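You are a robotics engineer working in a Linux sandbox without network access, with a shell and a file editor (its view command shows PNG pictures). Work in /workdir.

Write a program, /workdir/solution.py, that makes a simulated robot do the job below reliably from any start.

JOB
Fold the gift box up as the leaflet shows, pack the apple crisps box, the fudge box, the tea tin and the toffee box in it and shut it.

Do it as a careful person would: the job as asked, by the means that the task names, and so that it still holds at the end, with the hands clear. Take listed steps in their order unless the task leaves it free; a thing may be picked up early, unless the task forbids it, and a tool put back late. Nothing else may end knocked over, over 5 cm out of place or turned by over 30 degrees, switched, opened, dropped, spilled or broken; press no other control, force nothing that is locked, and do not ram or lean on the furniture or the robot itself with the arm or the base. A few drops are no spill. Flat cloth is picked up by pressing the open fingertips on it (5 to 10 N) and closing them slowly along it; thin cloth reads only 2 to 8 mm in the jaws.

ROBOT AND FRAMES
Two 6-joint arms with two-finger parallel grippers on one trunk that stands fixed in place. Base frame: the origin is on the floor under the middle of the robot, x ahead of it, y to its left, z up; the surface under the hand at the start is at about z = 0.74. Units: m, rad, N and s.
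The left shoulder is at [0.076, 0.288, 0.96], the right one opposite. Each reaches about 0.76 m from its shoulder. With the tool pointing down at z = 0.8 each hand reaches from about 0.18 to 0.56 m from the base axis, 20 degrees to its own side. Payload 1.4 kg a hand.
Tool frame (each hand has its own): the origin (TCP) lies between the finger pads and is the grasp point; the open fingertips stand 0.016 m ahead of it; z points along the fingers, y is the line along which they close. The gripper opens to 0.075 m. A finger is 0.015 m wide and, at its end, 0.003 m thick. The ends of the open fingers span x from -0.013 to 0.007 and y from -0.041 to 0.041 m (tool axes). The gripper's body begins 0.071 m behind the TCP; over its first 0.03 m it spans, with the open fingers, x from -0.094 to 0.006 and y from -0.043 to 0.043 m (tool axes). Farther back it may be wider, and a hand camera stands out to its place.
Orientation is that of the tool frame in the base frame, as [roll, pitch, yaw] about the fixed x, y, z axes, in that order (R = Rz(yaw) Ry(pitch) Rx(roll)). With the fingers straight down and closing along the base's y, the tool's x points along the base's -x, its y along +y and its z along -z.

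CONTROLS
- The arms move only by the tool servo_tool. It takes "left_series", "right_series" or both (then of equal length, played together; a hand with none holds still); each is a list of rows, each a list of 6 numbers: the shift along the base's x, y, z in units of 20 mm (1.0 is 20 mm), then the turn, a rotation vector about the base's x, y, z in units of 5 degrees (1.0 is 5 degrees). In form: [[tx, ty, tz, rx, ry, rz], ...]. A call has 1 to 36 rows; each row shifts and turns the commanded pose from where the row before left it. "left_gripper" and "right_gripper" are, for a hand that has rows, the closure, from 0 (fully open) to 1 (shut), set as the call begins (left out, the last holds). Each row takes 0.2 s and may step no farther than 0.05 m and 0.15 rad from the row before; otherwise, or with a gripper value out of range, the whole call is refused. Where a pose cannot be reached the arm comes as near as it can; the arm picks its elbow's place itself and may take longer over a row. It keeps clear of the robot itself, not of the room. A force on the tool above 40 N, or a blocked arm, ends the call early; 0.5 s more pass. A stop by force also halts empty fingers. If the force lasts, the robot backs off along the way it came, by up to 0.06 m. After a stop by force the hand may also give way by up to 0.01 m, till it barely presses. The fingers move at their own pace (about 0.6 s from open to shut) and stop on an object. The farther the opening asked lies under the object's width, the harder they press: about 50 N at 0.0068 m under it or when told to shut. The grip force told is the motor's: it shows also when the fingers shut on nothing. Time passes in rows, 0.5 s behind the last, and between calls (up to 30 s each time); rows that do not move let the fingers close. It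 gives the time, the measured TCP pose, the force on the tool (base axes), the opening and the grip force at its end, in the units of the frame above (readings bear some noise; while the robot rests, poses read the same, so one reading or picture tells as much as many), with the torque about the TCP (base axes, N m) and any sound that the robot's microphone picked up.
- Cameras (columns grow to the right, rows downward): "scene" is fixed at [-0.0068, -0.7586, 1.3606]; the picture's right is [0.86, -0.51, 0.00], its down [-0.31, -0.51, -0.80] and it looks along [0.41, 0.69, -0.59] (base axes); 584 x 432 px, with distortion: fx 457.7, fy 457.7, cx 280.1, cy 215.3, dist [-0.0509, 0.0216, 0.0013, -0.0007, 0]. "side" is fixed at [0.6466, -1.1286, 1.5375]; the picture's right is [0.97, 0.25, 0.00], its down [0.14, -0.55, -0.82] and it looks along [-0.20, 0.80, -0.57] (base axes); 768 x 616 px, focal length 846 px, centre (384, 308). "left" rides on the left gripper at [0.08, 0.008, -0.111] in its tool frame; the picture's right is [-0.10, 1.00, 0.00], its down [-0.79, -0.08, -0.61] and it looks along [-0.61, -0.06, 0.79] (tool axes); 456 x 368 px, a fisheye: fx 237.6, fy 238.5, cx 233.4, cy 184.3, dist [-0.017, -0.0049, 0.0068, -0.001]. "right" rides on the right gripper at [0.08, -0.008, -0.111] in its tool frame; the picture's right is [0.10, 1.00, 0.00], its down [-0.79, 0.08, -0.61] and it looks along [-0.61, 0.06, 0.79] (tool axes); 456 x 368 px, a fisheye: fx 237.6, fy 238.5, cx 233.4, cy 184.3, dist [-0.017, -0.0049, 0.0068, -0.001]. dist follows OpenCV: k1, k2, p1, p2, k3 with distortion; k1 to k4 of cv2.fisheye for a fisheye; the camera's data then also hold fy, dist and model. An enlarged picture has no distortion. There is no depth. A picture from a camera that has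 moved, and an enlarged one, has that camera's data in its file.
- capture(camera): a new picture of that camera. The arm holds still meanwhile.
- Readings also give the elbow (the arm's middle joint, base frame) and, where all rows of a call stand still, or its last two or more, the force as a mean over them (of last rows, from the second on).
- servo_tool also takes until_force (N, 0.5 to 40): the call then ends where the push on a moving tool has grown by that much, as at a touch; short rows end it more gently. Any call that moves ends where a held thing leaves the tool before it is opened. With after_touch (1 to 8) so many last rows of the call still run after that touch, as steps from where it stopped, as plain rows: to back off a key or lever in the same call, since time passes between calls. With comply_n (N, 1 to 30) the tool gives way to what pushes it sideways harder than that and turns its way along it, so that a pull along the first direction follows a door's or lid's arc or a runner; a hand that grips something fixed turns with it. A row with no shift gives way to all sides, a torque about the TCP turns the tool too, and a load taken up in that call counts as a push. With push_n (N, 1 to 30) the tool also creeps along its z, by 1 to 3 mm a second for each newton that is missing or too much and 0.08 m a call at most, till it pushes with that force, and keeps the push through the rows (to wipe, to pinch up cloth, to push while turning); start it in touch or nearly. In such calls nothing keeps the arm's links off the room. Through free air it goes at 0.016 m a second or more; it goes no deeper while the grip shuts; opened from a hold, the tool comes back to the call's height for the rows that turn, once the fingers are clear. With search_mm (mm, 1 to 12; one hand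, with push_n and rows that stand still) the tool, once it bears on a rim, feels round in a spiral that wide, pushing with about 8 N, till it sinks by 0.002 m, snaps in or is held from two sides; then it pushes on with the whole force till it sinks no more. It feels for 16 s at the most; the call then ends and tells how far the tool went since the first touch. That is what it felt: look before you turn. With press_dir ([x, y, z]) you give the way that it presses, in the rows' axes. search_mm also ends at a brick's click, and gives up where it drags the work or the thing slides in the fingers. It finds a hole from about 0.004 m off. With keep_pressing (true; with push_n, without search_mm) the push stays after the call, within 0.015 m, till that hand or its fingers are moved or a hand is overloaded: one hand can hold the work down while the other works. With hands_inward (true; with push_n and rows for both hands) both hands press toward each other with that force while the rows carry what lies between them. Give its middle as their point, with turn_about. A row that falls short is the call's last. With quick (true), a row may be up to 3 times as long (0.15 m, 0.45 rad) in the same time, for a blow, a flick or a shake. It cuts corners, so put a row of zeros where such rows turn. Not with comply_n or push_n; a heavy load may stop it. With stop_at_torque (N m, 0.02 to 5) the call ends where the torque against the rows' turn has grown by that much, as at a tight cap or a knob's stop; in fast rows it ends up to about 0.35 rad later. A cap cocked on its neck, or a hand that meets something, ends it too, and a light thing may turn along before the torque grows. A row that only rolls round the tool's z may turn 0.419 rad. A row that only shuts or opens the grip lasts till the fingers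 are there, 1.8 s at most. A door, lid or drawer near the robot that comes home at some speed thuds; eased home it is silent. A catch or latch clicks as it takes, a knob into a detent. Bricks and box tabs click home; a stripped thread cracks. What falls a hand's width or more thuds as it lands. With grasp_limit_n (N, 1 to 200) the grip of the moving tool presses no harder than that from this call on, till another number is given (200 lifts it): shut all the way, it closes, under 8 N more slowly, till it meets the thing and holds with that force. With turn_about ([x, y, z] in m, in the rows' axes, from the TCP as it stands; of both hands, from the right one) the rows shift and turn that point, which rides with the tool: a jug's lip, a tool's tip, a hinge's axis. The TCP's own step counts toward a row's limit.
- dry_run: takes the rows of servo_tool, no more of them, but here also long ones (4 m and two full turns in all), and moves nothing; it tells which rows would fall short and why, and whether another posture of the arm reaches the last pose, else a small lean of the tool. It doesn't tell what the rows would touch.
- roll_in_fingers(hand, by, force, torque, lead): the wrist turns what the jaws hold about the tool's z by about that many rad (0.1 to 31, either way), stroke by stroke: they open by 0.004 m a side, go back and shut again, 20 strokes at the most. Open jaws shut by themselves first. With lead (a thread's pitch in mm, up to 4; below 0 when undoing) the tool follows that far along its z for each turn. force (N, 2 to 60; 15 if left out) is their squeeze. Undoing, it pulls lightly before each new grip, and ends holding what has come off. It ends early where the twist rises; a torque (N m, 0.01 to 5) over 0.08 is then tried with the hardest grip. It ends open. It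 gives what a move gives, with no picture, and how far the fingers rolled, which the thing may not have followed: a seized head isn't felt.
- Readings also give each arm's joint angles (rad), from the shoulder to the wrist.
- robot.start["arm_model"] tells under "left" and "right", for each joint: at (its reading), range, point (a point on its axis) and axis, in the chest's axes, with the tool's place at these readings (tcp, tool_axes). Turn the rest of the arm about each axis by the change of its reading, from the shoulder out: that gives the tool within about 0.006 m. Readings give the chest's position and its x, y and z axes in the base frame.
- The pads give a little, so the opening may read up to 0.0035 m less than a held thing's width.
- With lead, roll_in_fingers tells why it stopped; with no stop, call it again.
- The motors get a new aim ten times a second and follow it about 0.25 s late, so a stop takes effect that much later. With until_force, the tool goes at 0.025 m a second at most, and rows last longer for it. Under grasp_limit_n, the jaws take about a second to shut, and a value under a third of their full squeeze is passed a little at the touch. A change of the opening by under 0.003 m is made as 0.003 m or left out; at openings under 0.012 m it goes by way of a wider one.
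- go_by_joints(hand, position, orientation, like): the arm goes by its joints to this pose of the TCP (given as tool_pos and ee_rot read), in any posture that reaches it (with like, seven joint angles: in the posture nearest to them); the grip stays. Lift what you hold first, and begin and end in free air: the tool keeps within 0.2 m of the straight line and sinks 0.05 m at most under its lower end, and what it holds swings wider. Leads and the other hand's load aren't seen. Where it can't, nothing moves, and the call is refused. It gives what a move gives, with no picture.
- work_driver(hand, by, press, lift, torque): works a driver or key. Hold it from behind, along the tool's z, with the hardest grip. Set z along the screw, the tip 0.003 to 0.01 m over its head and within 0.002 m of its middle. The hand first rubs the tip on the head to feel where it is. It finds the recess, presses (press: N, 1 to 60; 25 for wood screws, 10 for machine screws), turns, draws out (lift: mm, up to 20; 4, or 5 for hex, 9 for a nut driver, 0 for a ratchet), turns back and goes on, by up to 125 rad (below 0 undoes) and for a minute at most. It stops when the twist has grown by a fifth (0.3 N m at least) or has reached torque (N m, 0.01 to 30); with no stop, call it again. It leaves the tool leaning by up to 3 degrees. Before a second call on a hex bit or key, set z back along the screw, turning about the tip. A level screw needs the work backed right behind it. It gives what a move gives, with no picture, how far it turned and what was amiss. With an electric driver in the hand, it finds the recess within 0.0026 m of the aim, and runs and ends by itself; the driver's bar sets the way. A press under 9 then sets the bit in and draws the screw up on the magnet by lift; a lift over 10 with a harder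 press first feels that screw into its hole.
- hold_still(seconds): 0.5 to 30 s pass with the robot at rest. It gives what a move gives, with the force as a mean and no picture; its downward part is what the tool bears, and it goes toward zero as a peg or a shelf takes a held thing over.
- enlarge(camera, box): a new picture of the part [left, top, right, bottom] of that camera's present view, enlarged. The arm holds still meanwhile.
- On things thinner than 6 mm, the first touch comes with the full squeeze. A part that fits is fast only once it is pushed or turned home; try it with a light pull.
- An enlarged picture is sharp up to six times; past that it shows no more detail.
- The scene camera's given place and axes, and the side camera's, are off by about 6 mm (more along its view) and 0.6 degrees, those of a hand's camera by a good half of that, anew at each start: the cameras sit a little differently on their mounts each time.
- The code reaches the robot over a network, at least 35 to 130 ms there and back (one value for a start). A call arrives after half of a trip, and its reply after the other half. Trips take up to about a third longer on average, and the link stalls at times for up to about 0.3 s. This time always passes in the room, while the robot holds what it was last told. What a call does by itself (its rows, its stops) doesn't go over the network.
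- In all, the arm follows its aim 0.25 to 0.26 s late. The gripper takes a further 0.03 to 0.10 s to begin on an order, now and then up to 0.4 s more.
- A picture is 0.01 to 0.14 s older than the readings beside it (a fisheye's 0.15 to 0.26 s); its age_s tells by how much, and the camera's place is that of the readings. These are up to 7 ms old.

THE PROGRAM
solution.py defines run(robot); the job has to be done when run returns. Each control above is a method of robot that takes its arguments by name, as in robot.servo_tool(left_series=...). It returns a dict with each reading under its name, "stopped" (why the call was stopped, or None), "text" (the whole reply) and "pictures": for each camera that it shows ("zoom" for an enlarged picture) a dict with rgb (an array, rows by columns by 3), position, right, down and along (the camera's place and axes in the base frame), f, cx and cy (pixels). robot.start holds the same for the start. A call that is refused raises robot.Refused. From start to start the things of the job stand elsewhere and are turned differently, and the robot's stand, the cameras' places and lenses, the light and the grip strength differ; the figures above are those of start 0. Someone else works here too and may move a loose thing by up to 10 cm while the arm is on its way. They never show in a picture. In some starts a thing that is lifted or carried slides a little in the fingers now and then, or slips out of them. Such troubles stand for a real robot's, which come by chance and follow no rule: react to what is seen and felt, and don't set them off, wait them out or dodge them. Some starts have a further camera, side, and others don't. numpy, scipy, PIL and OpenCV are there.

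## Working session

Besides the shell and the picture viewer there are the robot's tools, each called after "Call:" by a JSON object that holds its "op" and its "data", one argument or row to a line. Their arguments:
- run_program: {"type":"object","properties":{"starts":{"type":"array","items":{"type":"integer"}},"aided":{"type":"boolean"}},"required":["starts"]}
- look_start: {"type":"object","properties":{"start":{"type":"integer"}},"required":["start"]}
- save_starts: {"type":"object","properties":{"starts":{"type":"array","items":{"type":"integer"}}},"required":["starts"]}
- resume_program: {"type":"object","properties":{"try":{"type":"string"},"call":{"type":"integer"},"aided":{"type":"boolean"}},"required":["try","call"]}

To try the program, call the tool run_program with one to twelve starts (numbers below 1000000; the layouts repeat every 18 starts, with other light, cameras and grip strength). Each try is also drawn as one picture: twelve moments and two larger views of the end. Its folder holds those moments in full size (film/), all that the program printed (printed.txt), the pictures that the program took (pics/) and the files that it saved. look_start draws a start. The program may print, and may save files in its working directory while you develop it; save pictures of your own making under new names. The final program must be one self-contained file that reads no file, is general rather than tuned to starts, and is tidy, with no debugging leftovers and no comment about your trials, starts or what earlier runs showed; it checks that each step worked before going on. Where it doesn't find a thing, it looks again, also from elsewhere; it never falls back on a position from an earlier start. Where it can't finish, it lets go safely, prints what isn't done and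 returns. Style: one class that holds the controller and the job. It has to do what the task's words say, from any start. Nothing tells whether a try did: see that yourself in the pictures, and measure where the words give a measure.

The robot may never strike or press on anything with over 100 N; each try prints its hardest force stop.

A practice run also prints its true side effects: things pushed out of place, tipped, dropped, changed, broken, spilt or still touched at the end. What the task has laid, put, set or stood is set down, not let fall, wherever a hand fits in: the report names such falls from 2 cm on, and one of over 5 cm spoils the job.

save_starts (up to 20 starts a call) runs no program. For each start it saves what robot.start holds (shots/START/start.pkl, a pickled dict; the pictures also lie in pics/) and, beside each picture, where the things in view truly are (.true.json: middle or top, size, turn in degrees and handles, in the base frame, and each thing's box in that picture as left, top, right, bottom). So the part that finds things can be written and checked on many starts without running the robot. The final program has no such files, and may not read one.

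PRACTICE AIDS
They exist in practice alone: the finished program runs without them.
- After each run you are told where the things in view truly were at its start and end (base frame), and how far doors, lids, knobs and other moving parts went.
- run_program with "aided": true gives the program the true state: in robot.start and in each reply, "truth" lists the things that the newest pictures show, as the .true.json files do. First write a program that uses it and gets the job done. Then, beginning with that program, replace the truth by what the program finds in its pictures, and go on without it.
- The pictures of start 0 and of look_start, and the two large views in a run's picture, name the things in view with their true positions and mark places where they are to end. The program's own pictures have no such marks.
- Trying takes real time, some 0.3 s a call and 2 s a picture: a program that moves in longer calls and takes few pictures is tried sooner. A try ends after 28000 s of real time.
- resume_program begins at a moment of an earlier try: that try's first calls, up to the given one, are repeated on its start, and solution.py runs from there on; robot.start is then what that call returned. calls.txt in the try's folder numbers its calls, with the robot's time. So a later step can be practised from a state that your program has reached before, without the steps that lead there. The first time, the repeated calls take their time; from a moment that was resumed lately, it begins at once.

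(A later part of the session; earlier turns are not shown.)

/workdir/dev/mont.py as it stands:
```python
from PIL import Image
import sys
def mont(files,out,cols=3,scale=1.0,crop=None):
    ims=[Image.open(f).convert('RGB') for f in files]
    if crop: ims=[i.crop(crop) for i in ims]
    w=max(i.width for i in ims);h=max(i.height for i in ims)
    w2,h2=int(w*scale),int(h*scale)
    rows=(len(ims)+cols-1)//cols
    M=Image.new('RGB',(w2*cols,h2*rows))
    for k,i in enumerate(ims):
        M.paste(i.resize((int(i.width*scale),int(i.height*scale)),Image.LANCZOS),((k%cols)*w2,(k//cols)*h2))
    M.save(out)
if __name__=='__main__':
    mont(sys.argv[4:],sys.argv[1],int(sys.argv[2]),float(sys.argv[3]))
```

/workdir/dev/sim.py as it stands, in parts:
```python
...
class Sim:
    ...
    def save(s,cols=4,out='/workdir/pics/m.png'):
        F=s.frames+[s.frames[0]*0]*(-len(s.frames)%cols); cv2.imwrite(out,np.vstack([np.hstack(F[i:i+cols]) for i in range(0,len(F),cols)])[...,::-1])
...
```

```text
truly, parts that move: gift box left back ear turns from 90 (shut) to 0 (open) degrees: 0 at the start, 0 to 172 on the way, 89.6 at the end; gift box right back ear turns from 90 (shut) to 0 (open) degrees: 0 at the start, 0 to 172 on the way, 89.6 at the end; gift box right outer wall turns from 90 (shut) to 0 (open) degrees: 0 at the start, 0 to 90.4 on the way, 89.6 at the end; gift box right wall top turns from 90 (shut) to 0 (open) degrees: 0 at the start, 0 to 107 on the way, 87.2 at the end; gift box left wall top turns from 90 (shut) to 0 (open) degrees: 0 at the start, 0 to 98.3 on the way, 90.4 at the end; gift box left outer wall turns from 90 (shut) to 0 (open) degrees: 0 at the start, 0 to 90.4 on the way, 89.6 at the end; gift box left lid wing turns from 90 (shut)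 to 0 (open) degrees: 0 at the start, -4.7 to 93.6 on the way, 89 at the end; gift box right inner wall turns from 90 (shut) to 0 (open) degrees: 0 at the start, -1.2 to 109.8 on the way, 92.2 at the end
The box is folded, packed and shut.

start 45: the program ran to its end; ended at 1151 s after 629 calls; force stops 0; side effects: none; picture: runs/111_start45/film.png
truly, at the start (base frame, m): gift box middle [0.441, -0.057, 0.741], turned -70.0 degrees; apple crisps box middle [0.585, 0.253, 0.755], turned 116.0 degrees; gift box inside top [0.444, -0.055, 0.743], turned -70.0 degrees; fudge box middle [0.693, 0.158, 0.753], turned -20.0 degrees; tea tin middle [0.704, -0.42, 0.756], turned 141.0 degrees; toffee box middle [0.549, -0.362, 0.752], turned 40.0 degrees; gift box left inner wall middle [0.37, 0.135, 0.741], turned to 0.0 degrees (shut 90.0, open 0.0); gift box left wall top middle [0.382, 0.103, 0.741], turned to 0.0 degrees (shut 90.0, open 0.0); gift box right front ear middle [0.399, -0.208, 0.741], turned to -0.0 degrees (shut 90.0, open 0.0); gift box left outer wall middle [0.394, 0.07, 0.741], turned to 0.0 degrees (shut 90.0, open 0.0); gift box right inner wall middle [0.511, -0.248, 0.741], turned to 0.0 degrees (shut 90.0, open 0.0); gift box left back ear middle [0.483, 0.094, 0.741], turned to 0.0 degrees (shut 90.0, open 0.0)
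truly, at the end (base frame, m): gift box middle [0.446, 0.004, 0.741], turned -88.0 degrees; apple crisps box middle [0.481, 0.049, 0.758], turned -88.0 degrees; gift box inside top [0.45, 0.004, 0.743], turned -88.0 degrees; fudge box middle [0.484, -0.028, 0.756], turned -86.0 degrees; tea tin middle [0.43, -0.038, 0.759], turned 92.0 degrees; toffee box middle [0.427, 0.036, 0.755], turned 92.0 degrees; gift box left wall top middle [0.442, 0.104, 0.804], turned to 93.7 degrees (shut 90.0, open 0.0); gift box right wall top middle [0.45, -0.097, 0.805], turned to 90.2 degrees (shut 90.0, open 0.0); gift box left front ear middle [0.408, 0.102, 0.772], turned to 89.5 degrees (shut 90.0, open 0.0); gift box right front ear middle [0.416, -0.098, 0.772], turned to 89.5 degrees (shut 90.0, open 0.0); gift box left outer wall middle [0.442, 0.107, 0.773], turned to 89.6 degrees (shut 90.0, open 0.0); gift box right outer wall middle [0.45, -0.1, 0.773], turned to 89.6 degrees (shut 90.0, open 0.0); gift box left inner wall middle [0.442, 0.1, 0.773], turned to 85.6 degrees (shut 90.0, open 0.0); gift box left lid wing middle [0.443, 0.096, 0.779], turned to 89.0 degrees (shut 90.0, open 0.0); gift box right inner wall middle [0.45, -0.093, 0.773], turned to 89.2 degrees (shut 90.0, open 0.0); gift box right lid wing middle [0.45, -0.089, 0.779], turned to 89.0 degrees (shut 90.0, open 0.0)
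truly, parts that move: gift box left inner wall turns from 90 (shut) to 0 (open) degrees: 0 at the start, -1.2 to 110.8 on the way, 85.6 at the end; gift box left wall top turns from 90 (shut) to 0 (open) degrees: 0 at the start, 0 to 111.6 on the way, 93.7 at the end; gift box right front ear turns from 90 (shut) to 0 (open) degrees: -0 at the start, -78.9 to 172 on the way, 89.5 at the end; gift box left outer wall turns from 90 (shut) to 0 (open) degrees: 0 at the start, 0 to 90.4 on the way, 89.6 at the end; gift box right inner wall turns from 90 (shut) to 0 (open) degrees: 0 at the start, -1.7 to 109.1 on the way, 89.2 at the end; gift box left back ear turns from 90 (shut) to 0 (open) degrees: 0 at the start, 0 to 172 on the way, 89.6 at the end; gift box left front ear turns from 90 (shut) to 0 (open) degrees: -0 at the start, -78.9 to 172 on the way, 89.5 at the end; gift box left lid wing turns from 90 (shut) to 0 (open) degrees: 0 at the start, -4 to 93.4 on the way, 89 at the end
The box is folded, packed and shut.

start 46: the program ran to its end; ended at 1163 s after 629 calls; force stops 0; side effects: none; picture: runs/111_start46/film.png
truly, at the start (base frame, m): gift box middle [0.45, -0.113, 0.741], turned -89.0 degrees; apple crisps box middle [0.632, 0.336, 0.755], turned 84.0 degrees; gift box inside top [0.454, -0.113, 0.743], turned -89.0 degrees; fudge box middle [0.504, 0.205, 0.753], turned -9.0 degrees; tea tin middle [0.453, -0.414, 0.756], turned 147.0 degrees; toffee box middle [0.737, -0.493, 0.752], turned -46.0 degrees; gift box left front ear middle [0.356, 0.013, 0.741], turned to -0.0 degrees (shut 90.0, open 0.0); gift box front wall middle [0.357, -0.114, 0.741], turned to 0.0 degrees (shut 90.0, open 0.0); gift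 box right front ear middle [0.36, -0.242, 0.741], turned to -0.0 degrees (shut 90.0, open 0.0); gift box left wall top middle [0.448, 0.057, 0.741], turned to 0.0 degrees (shut 90.0, open 0.0); gift box left outer wall middle [0.448, 0.022, 0.741], turned to 0.0 degrees (shut 90.0, open 0.0); gift box left inner wall middle [0.447, 0.091, 0.741], turned to 0.0 degrees (shut 90.0, open 0.0); gift box right outer wall middle [0.452, -0.248, 0.741], turned to 0.0 degrees (shut 90.0, open 0.0); gift box right wall top middle [0.452, -0.283, 0.741], turned to 0.0 degrees (shut 90.0, open 0.0); gift box right inner wall middle [0.453, -0.317, 0.741], turned to 0.0 degrees (shut 90.0, open 0.0); gift box left back ear middle [0.54, 0.015, 0.741], turned to 0.0 degrees (shut 90.0, open 0.0)
truly, at the end (base frame, m): gift box middle [0.442, 0.001, 0.741], turned -90.0 degrees; apple crisps box middle [0.479, 0.043, 0.758], turned 90.0 degrees; gift box inside top [0.446, 0.001, 0.743], turned -90.0 degrees; fudge box middle [0.478, -0.034, 0.756], turned 92.0 degrees; tea tin middle [0.423, -0.038, 0.759], turned 90.0 degrees; toffee box middle [0.425, 0.037, 0.755], turned -91.0 degrees; gift box right wall top middle [0.442, -0.099, 0.805], turned to 87.3 degrees (shut 90.0, open 0.0); gift box right front ear middle [0.407, -0.099, 0.772], turned to 89.5 degrees (shut 90.0, open 0.0); gift box left wall top middle [0.443, 0.101, 0.804], turned to 94.0 degrees (shut 90.0, open 0.0); gift box left front ear middle [0.409, 0.101, 0.772], turned to 89.5 degrees (shut 90.0, open 0.0); gift box right outer wall middle [0.442, -0.103, 0.773], turned to 89.6 degrees (shut 90.0, open 0.0); gift box right inner wall middle [0.442, -0.096, 0.774], turned to 92.1 degrees (shut 90.0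, open 0.0); gift box right lid wing middle [0.442, -0.092, 0.779], turned to 89.0 degrees (shut 90.0, open 0.0); gift box left outer wall middle [0.443, 0.104, 0.773], turned to 89.6 degrees (shut 90.0, open 0.0); gift box left inner wall middle [0.443, 0.097, 0.773], turned to 85.3 degrees (shut 90.0, open 0.0); gift box left lid wing middle [0.443, 0.093, 0.779], turned to 89.0 degrees (shut 90.0, open 0.0)
truly, parts that move: gift box left front ear turns from 90 (shut) to 0 (open) degrees: -0 at the start, -78.5 to 172 on the way, 89.5 at the end; gift box front wall turns from 90 (shut) to 0 (open) degrees: 0 at the start, 0 to 161.3 on the way, 89.2 at the end; gift box right front ear turns from 90 (shut) to 0 (open) degrees: -0 at the start, -78.5 to 172 on the way, 89.5 at the end; gift box left wall top turns from 90 (shut) to 0 (open) degrees: 0 at the start, 0 to 111.7 on the way, 94 at the end; gift box left outer wall turns from 90 (shut) to 0 (open) degrees: 0 at the start, 0 to 90.3 on the way, 89.6 at the end; gift box left inner wall turns from 90 (shut) to 0 (open) degrees: 0 at the start, -2 to 110.9 on the way, 85.3 at the end; gift box right outer wall turns from 90 (shut) to 0 (open) degrees: 0 at the start, 0 to 90.4 on the way, 89.6 at the end; gift box right wall top turns from 90 (shut) to 0 (open) degrees: 0 at the start, -0.3 to 106.2 on the way, 87.3 at the end
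The box is folded, packed and shut.

start 47: the program ran to its end; ended at 1064 s after 591 calls; force stops 0; side effects: none; picture: runs/111_start47/film.png
truly, at the start (base frame, m): gift box middle [0.311, -0.088, 0.741], turned -97.0 degrees; apple crisps box middle [0.386, 0.217, 0.755], turned -125.0 degrees; gift box inside top [0.315, -0.088, 0.743], turned -97.0 degrees; fudge box middle [0.515, 0.294, 0.753], turned -150.0 degrees; tea tin middle [0.402, -0.431, 0.756], turned -115.0 degrees; toffee box middle [0.519, -0.364, 0.752], turned -163.0 degrees; gift box right back ear middle [0.386, -0.226, 0.741], turned to 0.0 degrees (shut 90.0, open 0.0); gift box right wall top middle [0.289, -0.256, 0.741], turned to 0.0 degrees (shut 90.0, open 0.0); gift box right outer wall middle [0.294, -0.222, 0.741], turned to 0.0 degrees (shut 90.0, open 0.0); gift box right inner wall middle [0.285, -0.29, 0.741], turned to 0.0 degrees (shut 90.0, open 0.0); gift box right lid wing middle [0.48, -0.225, 0.741], turned to 0.0 degrees (shut 90.0, open 0.0); gift box left front ear middle [0.235, 0.05, 0.741], turned to -0.0 degrees (shut 90.0, open 0.0); gift box left outer wall middle [0.327, 0.046, 0.741], turned to 0.0 degrees (shut 90.0, open 0.0); gift box left wall top middle [0.332, 0.081, 0.741], turned to 0.0 degrees (shut 90.0, open 0.0); gift box left inner wall middle [0.336, 0.115, 0.741], turned to 0.0 degrees (shut 90.0, open 0.0); gift box back wall middle [0.403, -0.099, 0.741], turned to -0.0 degrees (shut 90.0, open 0.0)
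truly, at the end (base frame, m): gift box middle [0.454, 0.001, 0.741], turned -90.0 degrees; apple crisps box middle [0.49, 0.042, 0.758], turned 89.0 degrees; gift box inside top [0.458, 0.001, 0.743], turned -90.0 degrees; fudge box middle [0.489, -0.032, 0.756], turned 90.0 degrees; tea tin middle [0.434, -0.038, 0.759], turned -92.0 degrees; toffee box middle [0.435, 0.036, 0.755], turned -92.0 degrees; gift box right wall top middle [0.453, -0.099, 0.805], turned to 84.5 degrees (shut 90.0, open 0.0); gift box left wall top middle [0.454, 0.101, 0.804], turned to 93.8 degrees (shut 90.0, open 0.0); gift box right front ear middle [0.419, -0.099, 0.772], turned to 89.5 degrees (shut 90.0, open 0.0); gift box left front ear middle [0.42, 0.101, 0.772], turned to 89.5 degrees (shut 90.0, open 0.0); gift box right outer wall middle [0.453, -0.103, 0.773], turned to 89.6 degrees (shut 90.0, open 0.0); gift box left outer wall middle [0.454, 0.104, 0.773], turned to 89.6 degrees (shut 90.0, open 0.0); gift box right inner wall middle [0.453, -0.095, 0.774], turned to 94.9 degrees (shut 90.0, open 0.0); gift box right lid wing middle [0.454, -0.091, 0.779], turned to 89.0 degrees (shut 90.0, open 0.0); gift box left inner wall middle [0.454, 0.097, 0.773], turned to 85.6 degrees (shut 90.0, open 0.0); gift box left lid wing middle [0.454, 0.093, 0.779], turned to 89.0 degrees (shut 90.0, open 0.0)
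truly, parts that move: gift box right back ear turns from 90 (shut) to 0 (open) degrees: 0 at the start, 0 to 172 on the way, 89.6 at the end; gift box right wall top turns from 90 (shut) to 0 (open) degrees: 0 at the start, 0 to 99 on the way, 84.5 at the end; gift box right outer wall turns from 90 (shut) to 0 (open) degrees: 0 at the start, 0 to 90.4 on the way, 89.6 at the end; gift box right inner wall turns from 90 (shut) to 0 (open) degrees: 0 at the start, -1 to 109.8 on the way, 94.9 at the end; gift box right lid wing turns from 90 (shut) to 0 (open) degrees: 0 at the start, -1.5 to 93.9 on the way, 89 at the end; gift box left front ear turns from 90 (shut) to 0 (open) degrees: -0 at the start, -77.6 to 172 on the way, 89.5 at the end; gift box left outer wall turns from 90 (shut) to 0 (open) degrees: 0 at the start, 0 to 90.3 on the way, 89.6 at the end; gift box left wall top turns from 90 (shut) to 0 (open) degrees: 0 at the start, -0.1 to 110.1 on the way, 93.8 at the end
The box is folded, packed and shut.

start 48: the program ran to its end; ended at 1064 s after 597 calls; force stops 0; side effects: none; picture: runs/111_start48/film.png
truly, at the start (base frame, m): gift box middle [0.255, 0.02, 0.741], turned -95.0 degrees; apple crisps box middle [0.466, 0.319, 0.755], turned -37.0 degrees; gift box inside top [0.259, 0.02, 0.743], turned -95.0 degrees; fudge box middle [0.405, 0.22, 0.753], turned -168.0 degrees; tea tin middle [0.362, -0.265, 0.756], turned -65.0 degrees; toffee box middle [0.541, -0.244, 0.752], turned 104.0 degrees; gift box left back ear middle [0.358, 0.139, 0.741], turned to 0.0 degrees (shut 90.0, open 0.0); gift box left wall top middle [0.271, 0.189, 0.741], turned to 0.0 degrees (shut 90.0, open 0.0); gift box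 left outer wall middle [0.268, 0.155, 0.741], turned to 0.0 degrees (shut 90.0, open 0.0); gift box left inner wall middle [0.274, 0.223, 0.741], turned to 0.0 degrees (shut 90.0, open 0.0); gift box left lid wing middle [0.451, 0.118, 0.741], turned to 0.0 degrees (shut 90.0, open 0.0); gift box right back ear middle [0.335, -0.115, 0.741], turned to 0.0 degrees (shut 90.0, open 0.0); gift box right outer wall middle [0.243, -0.114, 0.741], turned to 0.0 degrees (shut 90.0, open 0.0); gift box right wall top middle [0.24, -0.149, 0.741], turned to 0.0 degrees (shut 90.0, open 0.0); gift box back wall middle [0.348, 0.012, 0.741], turned to -0.0 degrees (shut 90.0, open 0.0); gift box right inner wall middle [0.237, -0.183, 0.741], turned to 0.0 degrees (shut 90.0, open 0.0)
truly, at the end (base frame, m): gift box middle [0.45, -0.008, 0.741], turned -92.0 degrees; apple crisps box middle [0.487, 0.036, 0.758], turned -93.0 degrees; gift box inside top [0.454, -0.008, 0.743], turned -92.0 degrees; fudge box middle [0.486, -0.039, 0.756], turned 88.0 degrees; tea tin middle [0.43, -0.047, 0.759], turned -94.0 degrees; toffee box middle [0.432, 0.028, 0.755], turned 87.0 degrees; gift box right wall top middle [0.445, -0.108, 0.805], turned to 90.3 degrees (shut 90.0, open 0.0); gift box right outer wall middle [0.445, -0.111, 0.773], turned to 89.6 degrees (shut 90.0, open 0.0); gift box left wall top middle [0.454, 0.092, 0.804], turned to 93.8 degrees (shut 90.0, open 0.0); gift box right inner wall middle [0.446, -0.104, 0.773], turned to 89.0 degrees (shut 90.0, open 0.0); gift box right lid wing middle [0.446, -0.1, 0.779], turned to 89.0 degrees (shut 90.0, open 0.0); gift box left outer wall middle [0.454, 0.096, 0.773], turned to 89.6 degrees (shut 90.0, open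 0.0); gift box right back ear middle [0.479, -0.109, 0.771], turned to 89.6 degrees (shut 90.0, open 0.0); gift box left inner wall middle [0.454, 0.088, 0.773], turned to 85.5 degrees (shut 90.0, open 0.0); gift box left lid wing middle [0.454, 0.085, 0.779], turned to 89.0 degrees (shut 90.0, open 0.0); gift box left back ear middle [0.487, 0.091, 0.771], turned to 89.6 degrees (shut 90.0, open 0.0)
truly, parts that move: gift box left back ear turns from 90 (shut) to 0 (open) degrees: 0 at the start, 0 to 172 on the way, 89.6 at the end; gift box left wall top turns from 90 (shut) to 0 (open) degrees: 0 at the start, 0 to 110.9 on the way, 93.8 at the end; gift box left outer wall turns from 90 (shut) to 0 (open) degrees: 0 at the start, 0 to 90.4 on the way, 89.6 at the end; gift box left inner wall turns from 90 (shut) to 0 (open) degrees: 0 at the start, -1.3 to 110.7 on the way, 85.5 at the end; gift box left lid wing turns from 90 (shut) to 0 (open) degrees: 0 at the start, -4.6 to 96.2 on the way, 89 at the end; gift box right back ear turns from 90 (shut) to 0 (open) degrees: 0 at the start, 0 to 172 on the way, 89.6 at the end; gift box right outer wall turns from 90 (shut) to 0 (open) degrees: 0 at the start, 0 to 90.4 on the way, 89.6 at the end; gift box right wall top turns from 90 (shut) to 0 (open) degrees: 0 at the start, 0 to 106.1 on the way, 90.3 at the end
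The box is folded, packed and shut.

start 49: the program ran to its end; ended at 1260 s after 707 calls; force stops 0; side effects: none; picture: runs/111_start49/film.png
truly, at the start (base frame, m): gift box middle [0.403, -0.163, 0.741], turned -69.0 degrees; apple crisps box middle [0.571, 0.125, 0.755], turned 60.0 degrees; gift box inside top [0.406, -0.161, 0.743], turned -69.0 degrees; fudge box middle [0.545, 0.253, 0.753], turned -4.0 degrees; tea tin middle [0.561, -0.486, 0.756], turned -70.0 degrees; toffee box middle [0.579, -0.338, 0.752], turned -58.0 degrees; gift box right front ear middle [0.363, -0.315, 0.741], turned to -0.0 degrees (shut 90.0, open 0.0); gift box right outer wall middle [0.452, -0.289, 0.741], turned to 0.0 degrees (shut 90.0, open 0.0); gift box front wall middle [0.316, -0.196, 0.741], turned to 0.0 degrees (shut 90.0, open 0.0); gift box right wall top middle [0.464, -0.321, 0.741], turned to 0.0 degrees (shut 90.0, open 0.0); gift box right inner wall middle [0.477, -0.353, 0.741], turned to 0.0 degrees (shut 90.0, open 0.0); gift box right back ear middle [0.534, -0.248, 0.741], turned to 0.0 degrees (shut 90.0, open 0.0); gift box back wall middle [0.489, -0.129, 0.741], turned to -0.0 degrees (shut 90.0, open 0.0); gift box left front ear middle [0.271, -0.077, 0.741], turned to -0.0 degrees (shut 90.0, open 0.0); gift box left outer wall middle [0.354, -0.037, 0.741], turned to 0.0 degrees (shut 90.0, open 0.0); gift box right lid wing middle [0.617, -0.203, 0.741], turned to 0.0 degrees (shut 90.0, open 0.0)
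truly, at the end (base frame, m): gift box middle [0.44, 0.003, 0.741], turned -91.0 degrees; apple crisps box middle [0.475, 0.047, 0.758], turned -91.0 degrees; gift box inside top [0.444, 0.003, 0.743], turned -91.0 degrees; fudge box middle [0.476, -0.03, 0.756], turned 91.0 degrees; tea tin middle [0.42, -0.034, 0.759], turned -92.0 degrees; toffee box middle [0.423, 0.04, 0.755], turned -92.0 degrees; gift box left wall top middle [0.442, 0.104, 0.805], turned to 85.1 degrees (shut 90.0, open 0.0); gift box right wall top middle [0.438, -0.097, 0.805], turned to 81.9 degrees (shut 90.0, open 0.0); gift box left front ear middle [0.407, 0.104, 0.772], turned to 89.5 degrees (shut 90.0, open 0.0); gift box right front ear middle [0.403, -0.096, 0.772], turned to 89.5 degrees (shut 90.0, open 0.0); gift box left outer wall middle [0.442, 0.107, 0.773], turned to 89.6 degrees (shut 90.0, open 0.0); gift box right outer wall middle [0.438, -0.1, 0.773], turned to 89.6 degrees (shut 90.0, open 0.0); gift box left inner wall middle [0.442, 0.1, 0.774], turned to 94.2 degrees (shut 90.0, open 0.0); gift box left lid wing middle [0.442, 0.096, 0.779], turned to 89.0 degrees (shut 90.0, open 0.0); gift box right inner wall middle [0.438, -0.093, 0.774], turned to 97.4 degrees (shut 90.0, open 0.0); gift box right lid wing middle [0.438, -0.089, 0.779], turned to 89.0 degrees (shut 90.0, open 0.0)
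truly, parts that move: gift box right front ear turns from 90 (shut) to 0 (open) degrees: -0 at the start, -78.5 to 172 on the way, 89.5 at the end; gift box right outer wall turns from 90 (shut) to 0 (open) degrees: 0 at the start, 0 to 90.4 on the way, 89.6 at the end; gift box front wall turns from 90 (shut) to 0 (open) degrees: 0 at the start, 0 to 161.3 on the way, 89.2 at the end; gift box right wall top turns from 90 (shut) to 0 (open) degrees: 0 at the start, 0 to 107 on the way, 81.9 at the end; gift box right inner wall turns from 90 (shut) to 0 (open) degrees: 0 at the start, -1.2 to 112.1 on the way, 97.4 at the end; gift box right back ear turns from 90 (shut) to 0 (open) degrees: 0 at the start, 0 to 172 on the way, 89.6 at the end; gift box back wall turns from 90 (shut) to 0 (open) degrees: -0 at the start, -0.3 to 92.2 on the way, 91.2 at the end; gift box left front ear turns from 90 (shut) to 0 (open) degrees: -0 at the start, -78.5 to 172 on the way, 89.5 at the end
The box is folded, packed and shut.

start 50: the program ran to its end; ended at 1092 s after 620 calls; force stops 0; side effects: none; picture: runs/111_start50/film.png
truly, at the start (base frame, m): gift box middle [0.27, 0.069, 0.741], turned -103.0 degrees; apple crisps box middle [0.262, 0.368, 0.755], turned -131.0 degrees; gift box inside top [0.274, 0.068, 0.743], turned -103.0 degrees; fudge box middle [0.443, 0.32, 0.753], turned -89.0 degrees; tea tin middle [0.549, -0.225, 0.756], turned -18.0 degrees; toffee box middle [0.375, -0.272, 0.752], turned -99.0 degrees; gift box right back ear middle [0.331, -0.075, 0.741], turned to 0.0 degrees (shut 90.0, open 0.0); gift box left back ear middle [0.388, 0.173, 0.741], turned to 0.0 degrees (shut 90.0, open 0.0); gift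 box left outer wall middle [0.3, 0.201, 0.741], turned to 0.0 degrees (shut 90.0, open 0.0); gift box left wall top middle [0.308, 0.235, 0.741], turned to 0.0 degrees (shut 90.0, open 0.0); gift box right wall top middle [0.232, -0.096, 0.741], turned to 0.0 degrees (shut 90.0, open 0.0); gift box right outer wall middle [0.24, -0.062, 0.741], turned to 0.0 degrees (shut 90.0, open 0.0); gift box right inner wall middle [0.225, -0.13, 0.741], turned to 0.0 degrees (shut 90.0, open 0.0); gift box left inner wall middle [0.315, 0.268, 0.741], turned to 0.0 degrees (shut 90.0, open 0.0); gift box right lid wing middle [0.425, -0.085, 0.741], turned to 0.0 degrees (shut 90.0, open 0.0); gift box back wall middle [0.361, 0.048, 0.741], turned to -0.0 degrees (shut 90.0, open 0.0)
truly, at the end (base frame, m): gift box middle [0.431, 0.008, 0.741], turned -87.0 degrees; apple crisps box middle [0.465, 0.054, 0.758], turned 93.0 degrees; gift box inside top [0.435, 0.008, 0.743], turned -87.0 degrees; fudge box middle [0.47, -0.022, 0.756], turned 92.0 degrees; tea tin middle [0.414, -0.037, 0.759], turned 91.0 degrees; toffee box middle [0.411, 0.041, 0.755], turned -88.0 degrees; gift box left wall top middle [0.426, 0.108, 0.804], turned to 94.0 degrees (shut 90.0, open 0.0); gift box right wall top middle [0.435, -0.092, 0.804], turned to 90.8 degrees (shut 90.0, open 0.0); gift box left front ear middle [0.392, 0.107, 0.772], turned to 89.5 degrees (shut 90.0, open 0.0); gift box left outer wall middle [0.426, 0.112, 0.773], turned to 89.6 degrees (shut 90.0, open 0.0); gift box right outer wall middle [0.435, -0.095, 0.773], turned to 89.6 degrees (shut 90.0, open 0.0); gift box left inner wall middle [0.426, 0.104, 0.773], turned to 85.3 degrees (shut 90.0, open 0.0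); gift box left lid wing middle [0.427, 0.101, 0.779], turned to 89.0 degrees (shut 90.0, open 0.0); gift box right inner wall middle [0.435, -0.088, 0.773], turned to 88.5 degrees (shut 90.0, open 0.0); gift box right lid wing middle [0.435, -0.084, 0.779], turned to 89.0 degrees (shut 90.0, open 0.0); gift box left back ear middle [0.46, 0.11, 0.771], turned to 89.6 degrees (shut 90.0, open 0.0)
truly, parts that move: gift box right back ear turns from 90 (shut) to 0 (open) degrees: 0 at the start, 0 to 172 on the way, 89.6 at the end; gift box left back ear turns from 90 (shut) to 0 (open) degrees: 0 at the start, 0 to 172 on the way, 89.6 at the end; gift box left outer wall turns from 90 (shut) to 0 (open) degrees: 0 at the start, 0 to 90.4 on the way, 89.6 at the end; gift box left wall top turns from 90 (shut) to 0 (open) degrees: 0 at the start, 0 to 108.8 on the way, 94 at the end; gift box right wall top turns from 90 (shut) to 0 (open) degrees: 0 at the start, 0 to 104.7 on the way, 90.8 at the end; gift box right outer wall turns from 90 (shut) to 0 (open) degrees: 0 at the start, 0 to 90.4 on the way, 89.6 at the end; gift box right inner wall turns from 90 (shut) to 0 (open) degrees: 0 at the start, -1.4 to 109.9 on the way, 88.5 at the end; gift box left inner wall turns from 90 (shut) to 0 (open) degrees: 0 at the start, -1.3 to 110.5 on the way, 85.3 at the end
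The box is folded, packed and shut.

start 51: the program ran to its end; ended at 1096 s after 622 calls; force stops 0; side effects: none; picture: runs/111_start51/film.png
truly, at the start (base frame, m): gift box middle [0.427, 0.019, 0.741], turned -99.0 degrees; apple crisps box middle [0.644, 0.348, 0.755], turned -29.0 degrees; gift box inside top [0.431, 0.019, 0.743], turned -99.0 degrees; fudge box middle [0.605, 0.253, 0.753], turned -41.0 degrees; tea tin middle [0.444, -0.318, 0.756], turned 88.0 degrees; toffee box middle [0.575, -0.278, 0.752], turned 3.0 degrees; gift box right front ear middle [0.317, -0.092, 0.741], turned to -0.0 degrees (shut 90.0, open 0.0); gift box right wall top middle [0.401, -0.148, 0.741], turned to 0.0 degrees (shut 90.0, open 0.0); gift box right inner wall middle [0.396, -0.182, 0.741], turned to 0.0 degrees (shut 90.0, open 0.0); gift box right outer wall middle [0.407, -0.114, 0.741], turned to 0.0 degrees (shut 90.0, open 0.0); gift box front wall middle [0.336, 0.034, 0.741], turned to 0.0 degrees (shut 90.0, open 0.0); gift box right back ear middle [0.498, -0.121, 0.741], turned to 0.0 degrees (shut 90.0, open 0.0); gift box back wall middle [0.519, 0.005, 0.741], turned to -0.0 degrees (shut 90.0, open 0.0); gift box right lid wing middle [0.593, -0.123, 0.741], turned to 0.0 degrees (shut 90.0, open 0.0); gift box left inner wall middle [0.459, 0.221, 0.741], turned to 0.0 degrees (shut 90.0, open 0.0); gift box left front ear middle [0.357, 0.16, 0.741], turned to -0.0 degrees (shut 90.0, open 0.0)
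truly, at the end (base frame, m): gift box middle [0.441, 0.009, 0.741], turned -90.0 degrees; apple crisps box middle [0.478, 0.056, 0.758], turned 90.0 degrees; gift box inside top [0.445, 0.009, 0.743], turned -90.0 degrees; fudge box middle [0.478, -0.024, 0.756], turned 87.0 degrees; tea tin middle [0.425, -0.031, 0.759], turned 89.0 degrees; toffee box middle [0.425, 0.042, 0.755], turned 89.0 degrees; gift box right wall top middle [0.441, -0.091, 0.804], turned to 90.5 degrees (shut 90.0, open 0.0); gift box left wall top middle [0.441, 0.109, 0.804], turned to 92.7 degrees (shut 90.0, open 0.0); gift box right front ear middle [0.406, -0.091, 0.772], turned to 89.5 degrees (shut 90.0, open 0.0); gift box left front ear middle [0.407, 0.109, 0.772], turned to 89.5 degrees (shut 90.0, open 0.0); gift box right outer wall middle [0.441, -0.094, 0.773], turned to 89.6 degrees (shut 90.0, open 0.0); gift box left outer wall middle [0.441, 0.113, 0.773], turned to 89.6 degrees (shut 90.0, open 0.0); gift box right inner wall middle [0.441, -0.087, 0.773], turned to 88.8 degrees (shut 90.0, open 0.0); gift box right lid wing middle [0.441, -0.083, 0.779], turned to 89.0 degrees (shut 90.0, open 0.0); gift box left inner wall middle [0.441, 0.106, 0.773], turned to 86.7 degrees (shut 90.0, open 0.0); gift box left lid wing middle [0.441, 0.102, 0.779], turned to 89.0 degrees (shut 90.0, open 0.0)
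truly, parts that move: gift box right front ear turns from 90 (shut) to 0 (open) degrees: -0 at the start, -78.4 to 172 on the way, 89.5 at the end; gift box right wall top turns from 90 (shut) to 0 (open) degrees: 0 at the start, 0 to 102.8 on the way, 90.5 at the end; gift box right inner wall turns from 90 (shut) to 0 (open) degrees: 0 at the start, -1.6 to 110.2 on the way, 88.8 at the end; gift box right outer wall turns from 90 (shut) to 0 (open) degrees: 0 at the start, 0 to 90.4 on the way, 89.6 at the end; gift box front wall turns from 90 (shut) to 0 (open) degrees: 0 at the start, 0 to 161.3 on the way, 89.2 at the end; gift box right back ear turns from 90 (shut) to 0 (open) degrees: 0 at the start, 0 to 172 on the way, 89.6 at the end; gift box back wall turns from 90 (shut) to 0 (open) degrees: -0 at the start, -0.2 to 92.2 on the way, 91.2 at the end; gift box right lid wing turns from 90 (shut) to 0 (open) degrees: 0 at the start, -1.7 to 93 on the way, 89 at the end
The box is folded, packed and shut.

start 52: the program ran to its end; ended at 1111 s after 604 calls; force stops 0; side effects: none; picture: runs/111_start52/film.png
truly, at the start (base frame, m): gift box middle [0.248, 0.049, 0.741], turned -69.0 degrees; apple crisps box middle [0.44, 0.393, 0.755], turned 29.0 degrees; gift box inside top [0.252, 0.051, 0.743], turned -69.0 degrees; fudge box middle [0.281, 0.407, 0.753], turned 106.0 degrees; tea tin middle [0.544, -0.262, 0.756], turned 13.0 degrees; toffee box middle [0.259, -0.307, 0.752], turned -44.0 degrees; gift box right outer wall middle [0.297, -0.077, 0.741], turned to 0.0 degrees (shut 90.0, open 0.0); gift box left lid wing middle [0.379, 0.224, 0.741], turned to 0.0 degrees (shut 90.0, open 0.0); gift box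 left back ear middle [0.287, 0.201, 0.741], turned to 0.0 degrees (shut 90.0, open 0.0); gift box right wall top middle [0.31, -0.109, 0.741], turned to 0.0 degrees (shut 90.0, open 0.0); gift box right front ear middle [0.209, -0.103, 0.741], turned to -0.0 degrees (shut 90.0, open 0.0); gift box right inner wall middle [0.322, -0.141, 0.741], turned to 0.0 degrees (shut 90.0, open 0.0); gift box lid middle [0.42, 0.116, 0.741], turned to -0.0 degrees (shut 90.0, open 0.0); gift box right back ear middle [0.38, -0.036, 0.741], turned to 0.0 degrees (shut 90.0, open 0.0); gift box back wall middle [0.335, 0.083, 0.741], turned to -0.0 degrees (shut 90.0, open 0.0); gift box front wall middle [0.162, 0.016, 0.741], turned to 0.0 degrees (shut 90.0, open 0.0)
truly, at the end (base frame, m): gift box middle [0.44, 0.003, 0.741], turned -90.0 degrees; apple crisps box middle [0.477, 0.047, 0.758], turned -90.0 degrees; gift box inside top [0.444, 0.003, 0.743], turned -90.0 degrees; fudge box middle [0.478, -0.029, 0.756], turned 90.0 degrees; tea tin middle [0.424, -0.039, 0.759], turned 91.0 degrees; toffee box middle [0.423, 0.038, 0.755], turned -92.0 degrees; gift box right wall top middle [0.44, -0.097, 0.804], turned to 91.0 degrees (shut 90.0, open 0.0); gift box right front ear middle [0.405, -0.097, 0.772], turned to 89.5 degrees (shut 90.0, open 0.0); gift box left wall top middle [0.44, 0.103, 0.804], turned to 93.0 degrees (shut 90.0, open 0.0); gift box right outer wall middle [0.44, -0.1, 0.773], turned to 89.6 degrees (shut 90.0, open 0.0); gift box left outer wall middle [0.44, 0.107, 0.773], turned to 89.6 degrees (shut 90.0, open 0.0); gift box right inner wall middle [0.44, -0.093, 0.773], turned to 88.3 degrees (shut 90.0, open 0.0); gift box right lid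 wing middle [0.44, -0.089, 0.779], turned to 89.0 degrees (shut 90.0, open 0.0); gift box left inner wall middle [0.44, 0.099, 0.773], turned to 86.3 degrees (shut 90.0, open 0.0); gift box left lid wing middle [0.44, 0.096, 0.779], turned to 89.0 degrees (shut 90.0, open 0.0); gift box right back ear middle [0.473, -0.097, 0.771], turned to 89.6 degrees (shut 90.0, open 0.0)
truly, parts that move: gift box right outer wall turns from 90 (shut) to 0 (open) degrees: 0 at the start, 0 to 90.4 on the way, 89.6 at the end; gift box left lid wing turns from 90 (shut) to 0 (open) degrees: 0 at the start, -4.7 to 93.7 on the way, 89 at the end; gift box left back ear turns from 90 (shut) to 0 (open) degrees: 0 at the start, 0 to 172 on the way, 89.6 at the end; gift box right wall top turns from 90 (shut) to 0 (open) degrees: 0 at the start, 0 to 99.8 on the way, 91 at the end; gift box right front ear turns from 90 (shut) to 0 (open) degrees: -0 at the start, -78.9 to 172 on the way, 89.5 at the end; gift box right inner wall turns from 90 (shut) to 0 (open) degrees: 0 at the start, -1 to 110.2 on the way, 88.3 at the end; gift box lid turns from 90 (shut) to 0 (open) degrees: -0 at the start, -3 to 91 on the way, 91 at the end; gift box right back ear turns from 90 (shut) to 0 (open) degrees: 0 at the start, 0 to 172 on the way, 89.6 at the end
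The box is folded, packed and shut.

start 53: the program ran to its end; ended at 943 s after 532 calls; force stops 0; side effects: none; picture: runs/111_start53/film.png
truly, at the start (base frame, m): gift box middle [0.305, 0.053, 0.741], turned -94.0 degrees; apple crisps box middle [0.312, 0.455, 0.755], turned -164.0 degrees; gift box inside top [0.309, 0.053, 0.743], turned -94.0 degrees; fudge box middle [0.475, 0.261, 0.753], turned -81.0 degrees; tea tin middle [0.389, -0.176, 0.756], turned 65.0 degrees; toffee box middle [0.351, -0.291, 0.752], turned 168.0 degrees; gift box left wall top middle [0.317, 0.223, 0.741], turned to 0.0 degrees (shut 90.0, open 0.0); gift box right outer wall middle [0.295, -0.081, 0.741], turned to 0.0 degrees (shut 90.0, open 0.0); gift box left inner wall middle [0.319, 0.257, 0.741], turned to 0.0 degrees (shut 90.0, open 0.0); gift box left outer wall middle [0.314, 0.188, 0.741], turned to 0.0 degrees (shut 90.0, open 0.0); gift box right wall top middle [0.292, -0.116, 0.741], turned to 0.0 degrees (shut 90.0, open 0.0); gift box right front ear middle [0.204, -0.067, 0.741], turned to -0.0 degrees (shut 90.0, open 0.0); gift box right inner wall middle [0.29, -0.15, 0.741], turned to 0.0 degrees (shut 90.0, open 0.0); gift box left back ear middle [0.405, 0.174, 0.741], turned to 0.0 degrees (shut 90.0, open 0.0); gift box left front ear middle [0.222, 0.187, 0.741], turned to -0.0 degrees (shut 90.0, open 0.0); gift box right back ear middle [0.387, -0.081, 0.741], turned to 0.0 degrees (shut 90.0, open 0.0)
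truly, at the end (base frame, m): gift box middle [0.421, -0.01, 0.741], turned -94.0 degrees; apple crisps box middle [0.457, 0.035, 0.758], turned 84.0 degrees; gift box inside top [0.425, -0.01, 0.743], turned -94.0 degrees; fudge box middle [0.457, -0.042, 0.756], turned 85.0 degrees; tea tin middle [0.402, -0.05, 0.759], turned 85.0 degrees; toffee box middle [0.236, -0.366, 0.752], turned -128.0 degrees; gift box left lid wing middle [0.493, 0.1, 0.865], turned to -1.4 degrees (shut 90.0, open 0.0); gift box left wall top middle [0.428, 0.09, 0.805], turned to 88.8 degrees (shut 90.0, open 0.0); gift box left outer wall middle [0.428, 0.093, 0.773], turned to 89.6 degrees (shut 90.0, open 0.0); gift box left front ear middle [0.394, 0.092, 0.772], turned to 89.5 degrees (shut 90.0, open 0.0); gift box left inner wall middle [0.428, 0.086, 0.774], turned to 90.6 degrees (shut 90.0, open 0.0); gift box left back ear middle [0.462, 0.087, 0.772], turned to 89.5 degrees (shut 90.0, open 0.0); gift box lid middle [0.484, -0.015, 0.864], turned to -0.4 degrees (shut 90.0, open 0.0); gift box tuck flap middle [0.485, -0.015, 0.952], turned to 0.0 degrees (shut 90.0, open 0.0); gift box front wall middle [0.359, -0.006, 0.773], turned to 89.3 degrees (shut 90.0, open 0.0); gift box back wall middle [0.482, -0.015, 0.773], turned to 89.4 degrees (shut 90.0, open 0.0)
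truly, parts that move: gift box left wall top turns from 90 (shut) to 0 (open) degrees: 0 at the start, 0 to 105.2 on the way, 88.8 at the end; gift box right outer wall turns from 90 (shut) to 0 (open) degrees: 0 at the start, -0.1 to 90.4 on the way, 89.6 at the end; gift box left inner wall turns from 90 (shut) to 0 (open) degrees: 0 at the start, -2.1 to 110.4 on the way, 90.6 at the end; gift box left outer wall turns from 90 (shut) to 0 (open) degrees: 0 at the start, 0 to 90.3 on the way, 89.6 at the end; gift box right wall top turns from 90 (shut) to 0 (open) degrees: 0 at the start, 0 to 111.9 on the way, 90.2 at the end; gift box right front ear turns from 90 (shut) to 0 (open) degrees: -0 at the start, -78.4 to 172 on the way, 89.5 at the end; gift box right inner wall turns from 90 (shut) to 0 (open) degrees: 0 at the start, -1.7 to 109.9 on the way, 89.1 at the end; gift box left back ear turns from 90 (shut) to 0 (open) degrees: 0 at the start, 0 to 172 on the way, 89.5 at the end
Stopped: the toffee box is out of reach. Not done: pack the items, shut the lid.
```

```bash
cd /workdir; cmp solution.py bak/solution_111.py && echo "solution.py = 111"; ls runs/111_start53/film | tr '\n' ' '; python3 - <<'EOF'
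from PIL import Image, ImageDraw
import glob
tiles=[]
for k in range(42,54):
    f=sorted(glob.glob(f'/workdir/runs/111_start{k}/film/*'))
    tiles.append((k,f))
print(tiles[0][1][-4:], Image.open(tiles[0][1][-1]).size)
EOF
ls runs/111_start53/pics/*.png | tail -6; tail -14 runs/111_start53/calls.txt | tr '\n' ';'
```

```text
solution.py = 111
00_0s.png 01_38s.png 02_80s.png 03_106s.png 04_156s.png 05_220s.png 06_317s.png 07_435s.png 08_609s.png 09_713s.png 10_837s.png 11_943s.png ['/workdir/runs/111_start42/film/08_822s.png', '/workdir/runs/111_start42/film/09_1014s.png', '/workdir/runs/111_start42/film/10_1186s.png', '/workdir/runs/111_start42/film/11_1419s.png'] (640, 400)
runs/111_start53/pics/552_right.png
runs/111_start53/pics/559_right.png
runs/111_start53/pics/571_right.png
runs/111_start53/pics/573_right.png
runs/111_start53/pics/578_right.png
runs/111_start53/pics/581_right.png
519 927.1 s capture;520 928.3 s hold_still;521 928.3 s capture;522 930.7 s servo_tool;523 933.3 s servo_tool;524 934.3 s hold_still;525 934.4 s capture;526 936.6 s servo_tool;527 937.6 s hold_still;528 937.6 s capture;529 938.9 s servo_tool;530 939.9 s servo_tool;531 941.0 s servo_tool;532 943.0 s servo_tool;
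```

```bash
cd /workdir; python3 - <<'EOF'
from PIL import Image, ImageDraw
import glob
W,H=448,280
im=Image.new('RGB',(W*4,H*3))
for i,k in enumerate(range(42,54)):
    f=sorted(glob.glob(f'/workdir/runs/111_start{k}/film/*'))[-1]
    t=Image.open(f).convert('RGB').resize((W,H),Image.LANCZOS); ImageDraw.Draw(t).text((6,H-16),str(k),fill=(255,0,0))
    im.paste(t,(i%4*W,i//4*H))
im.save('pics/ends.png')
EOF
python3 dev/mont.py pics/m.png 3 0.8 $(ls runs/111_start53/pics/*.png | tail -6)
```

```text
(no output)
```

View /workdir/pics/ends.png

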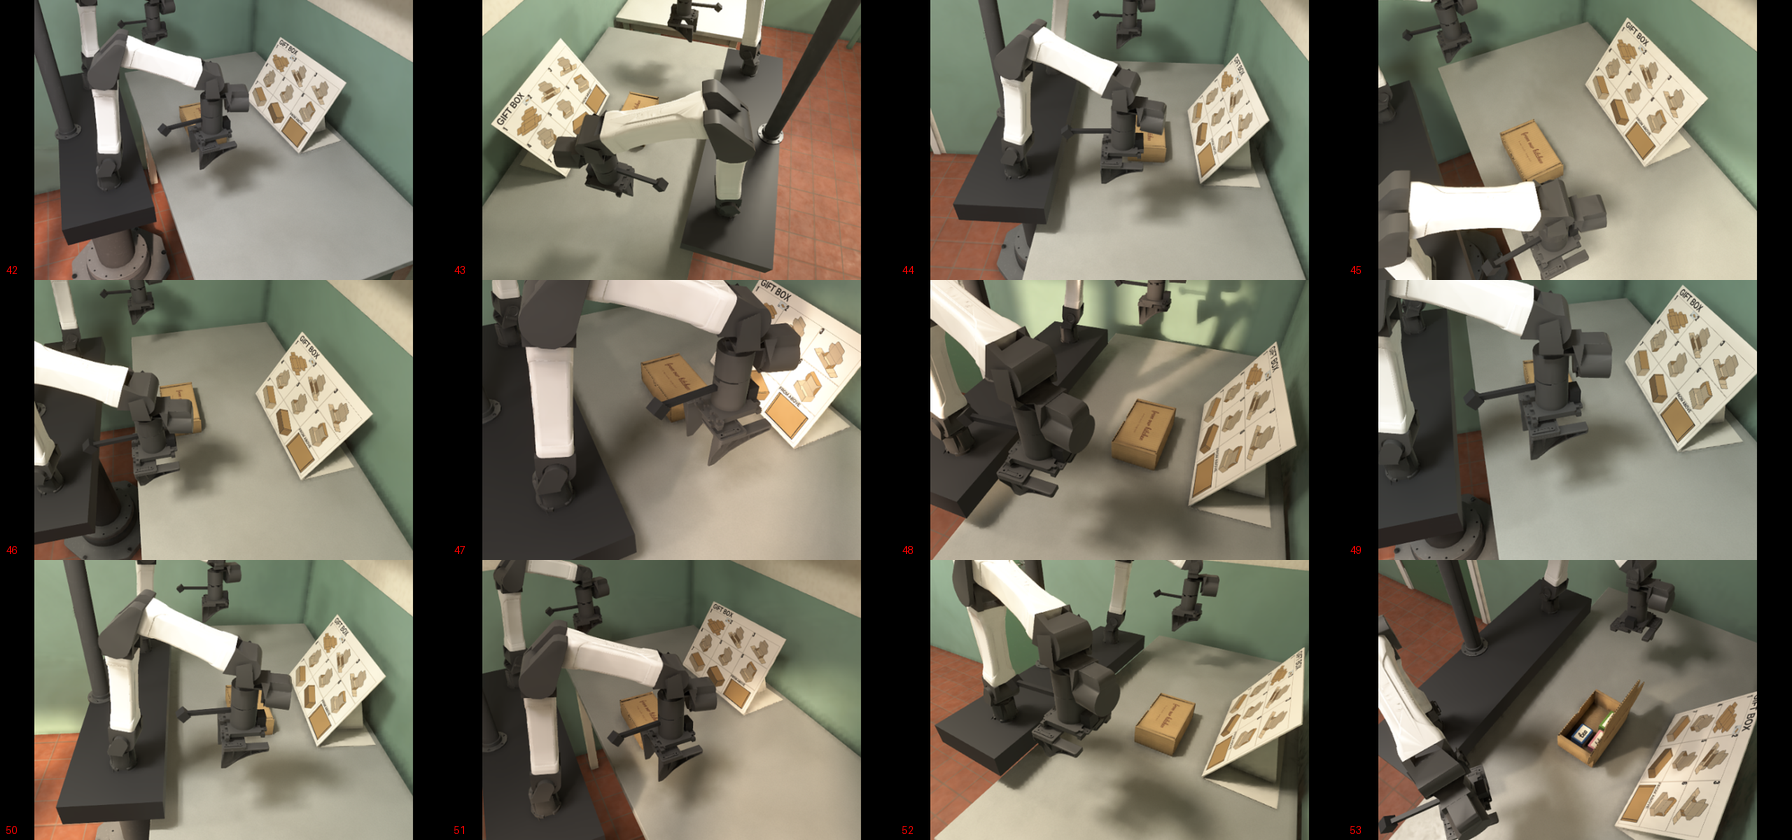

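View /workdir/pics/m.png

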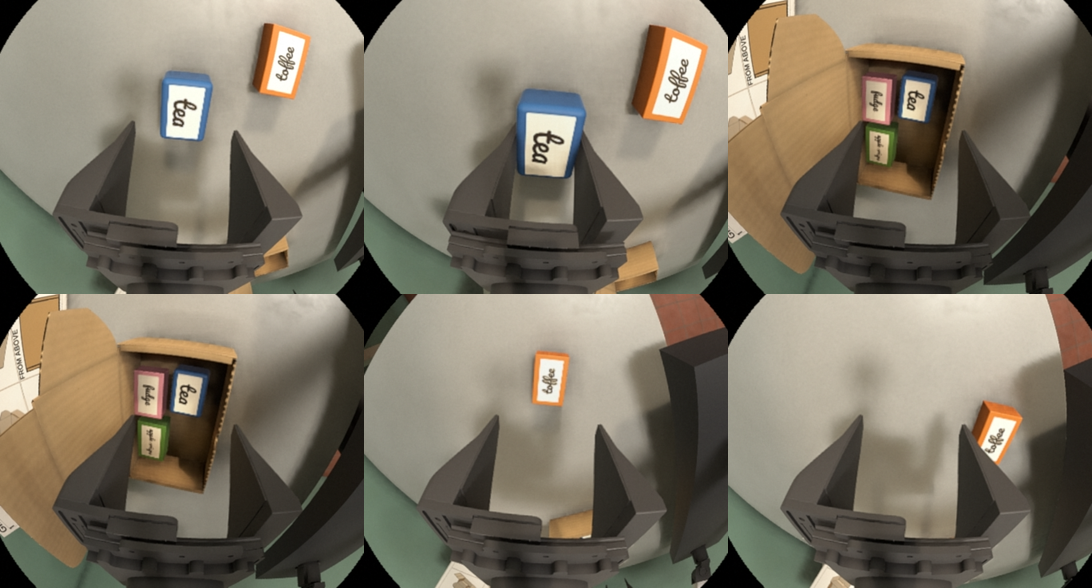

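```bash
cd /workdir; python3 dev/mont.py pics/m.png 4 0.75 $(for k in $(seq 42 52); do ls runs/111_start$k/pics/*.png | sort -t/ -k4 -n | tail -1; done); grep -n "def room" -A14 src/p1_arm.py; grep -n "def reachable" -A22 src/p1_arm.py; sed -n 20,32p src/p0_head.py
```

```text
67:    def room(self, hand, pose):
68-        """Margins to the joints' ends, the full stretch and the robot's stand; below zero is too near."""
69-        joints, stretch = self.motors(hand, pose)
70-        tip, tool = self.links(hand, joints)[2]
71-        hull = tip + HULL @ tool.T
72-        plate = np.maximum(hull[:, 0] - 195, hull[:, 2] - 120)
73-        column = np.linalg.norm((hull - SHOULDER[hand])[:, :2], axis=1) - 85
74-        ends = np.r_[joints - JOINT_LOW, JOINT_HIGH - joints] - 0.04
75-        return np.r_[ends, (stretch - 5) / 150, plate / 150, column / 150]
76-
77-    def reachable(self, hand, pose):
78-        """The pose, leant about the fingertips by as little as the arm needs."""
79-        tip, tool = pose
80-        for _ in range(30):
81-            margins = self.room(hand, (tip, tool))
77:    def reachable(self, hand, pose):
78-        """The pose, leant about the fingertips by as little as the arm needs."""
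79-        tip, tool = pose
80-        for _ in range(30):
81-            margins = self.room(hand, (tip, tool))
82-            short = margins < 0
83-            if not short.any():
84-                break
85-            slopes = np.array([(self.room(hand, (tip, spin(axis * 0.01) @ tool)) - margins)[short] / 0.01
86-                               for axis in (X, Y, Z)]).T
87-            lean = np.linalg.solve(slopes.T @ slopes + 0.02 * np.eye(3), slopes.T @ (0.004 - margins[short]))
88-            tool = spin(lean * min(1, 0.05 / (np.linalg.norm(lean) + 1e-9))) @ tool
89-        return tip, tool
90-
91-    # ---------------------------------------------------------------- poses in the box's frame
92-
93-    def axes(self):
94-        return turn(Z, self.box[2])
95-
96-    def world(self, point):
97-        return np.r_[self.box[:2], 0] + self.axes() @ np.asarray(point, float)
98-
99-    def local(self, point):

# The robot. Points of the hand are given in the tool's axes, from between the fingertips.
TABLE = np.array([0, 0, 740.0])
TCP_TO_TIP = 16.0
FULL_GAP = 75.0
SHOULDER = {hand: np.array([60, 300.0 * side, 220]) for hand, side in SIDE.items()}
UPPER_ARM, FOREARM, WRIST_LINK = 264.0, 252.3, 74.0
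WRIST = np.array([-44.4, 0, -182.0])
PALM_EDGE = np.array([6, 0, -83.0])
HULL = np.array([[x, y * side, z] for side in (-1, 1) for x, y, z in
                 ((102, 26, -116), (102, 26, -156), (-95, 62, -76), (7, 62, -76), (0, 40, 0))])
JOINT_LOW = np.array([-2.58, -1.535, 0.0, -1.294, -1.535, -2.059])
JOINT_HIGH = np.array([2.58, 2.059, 2.81, 1.776, 1.535, 2.059])
```

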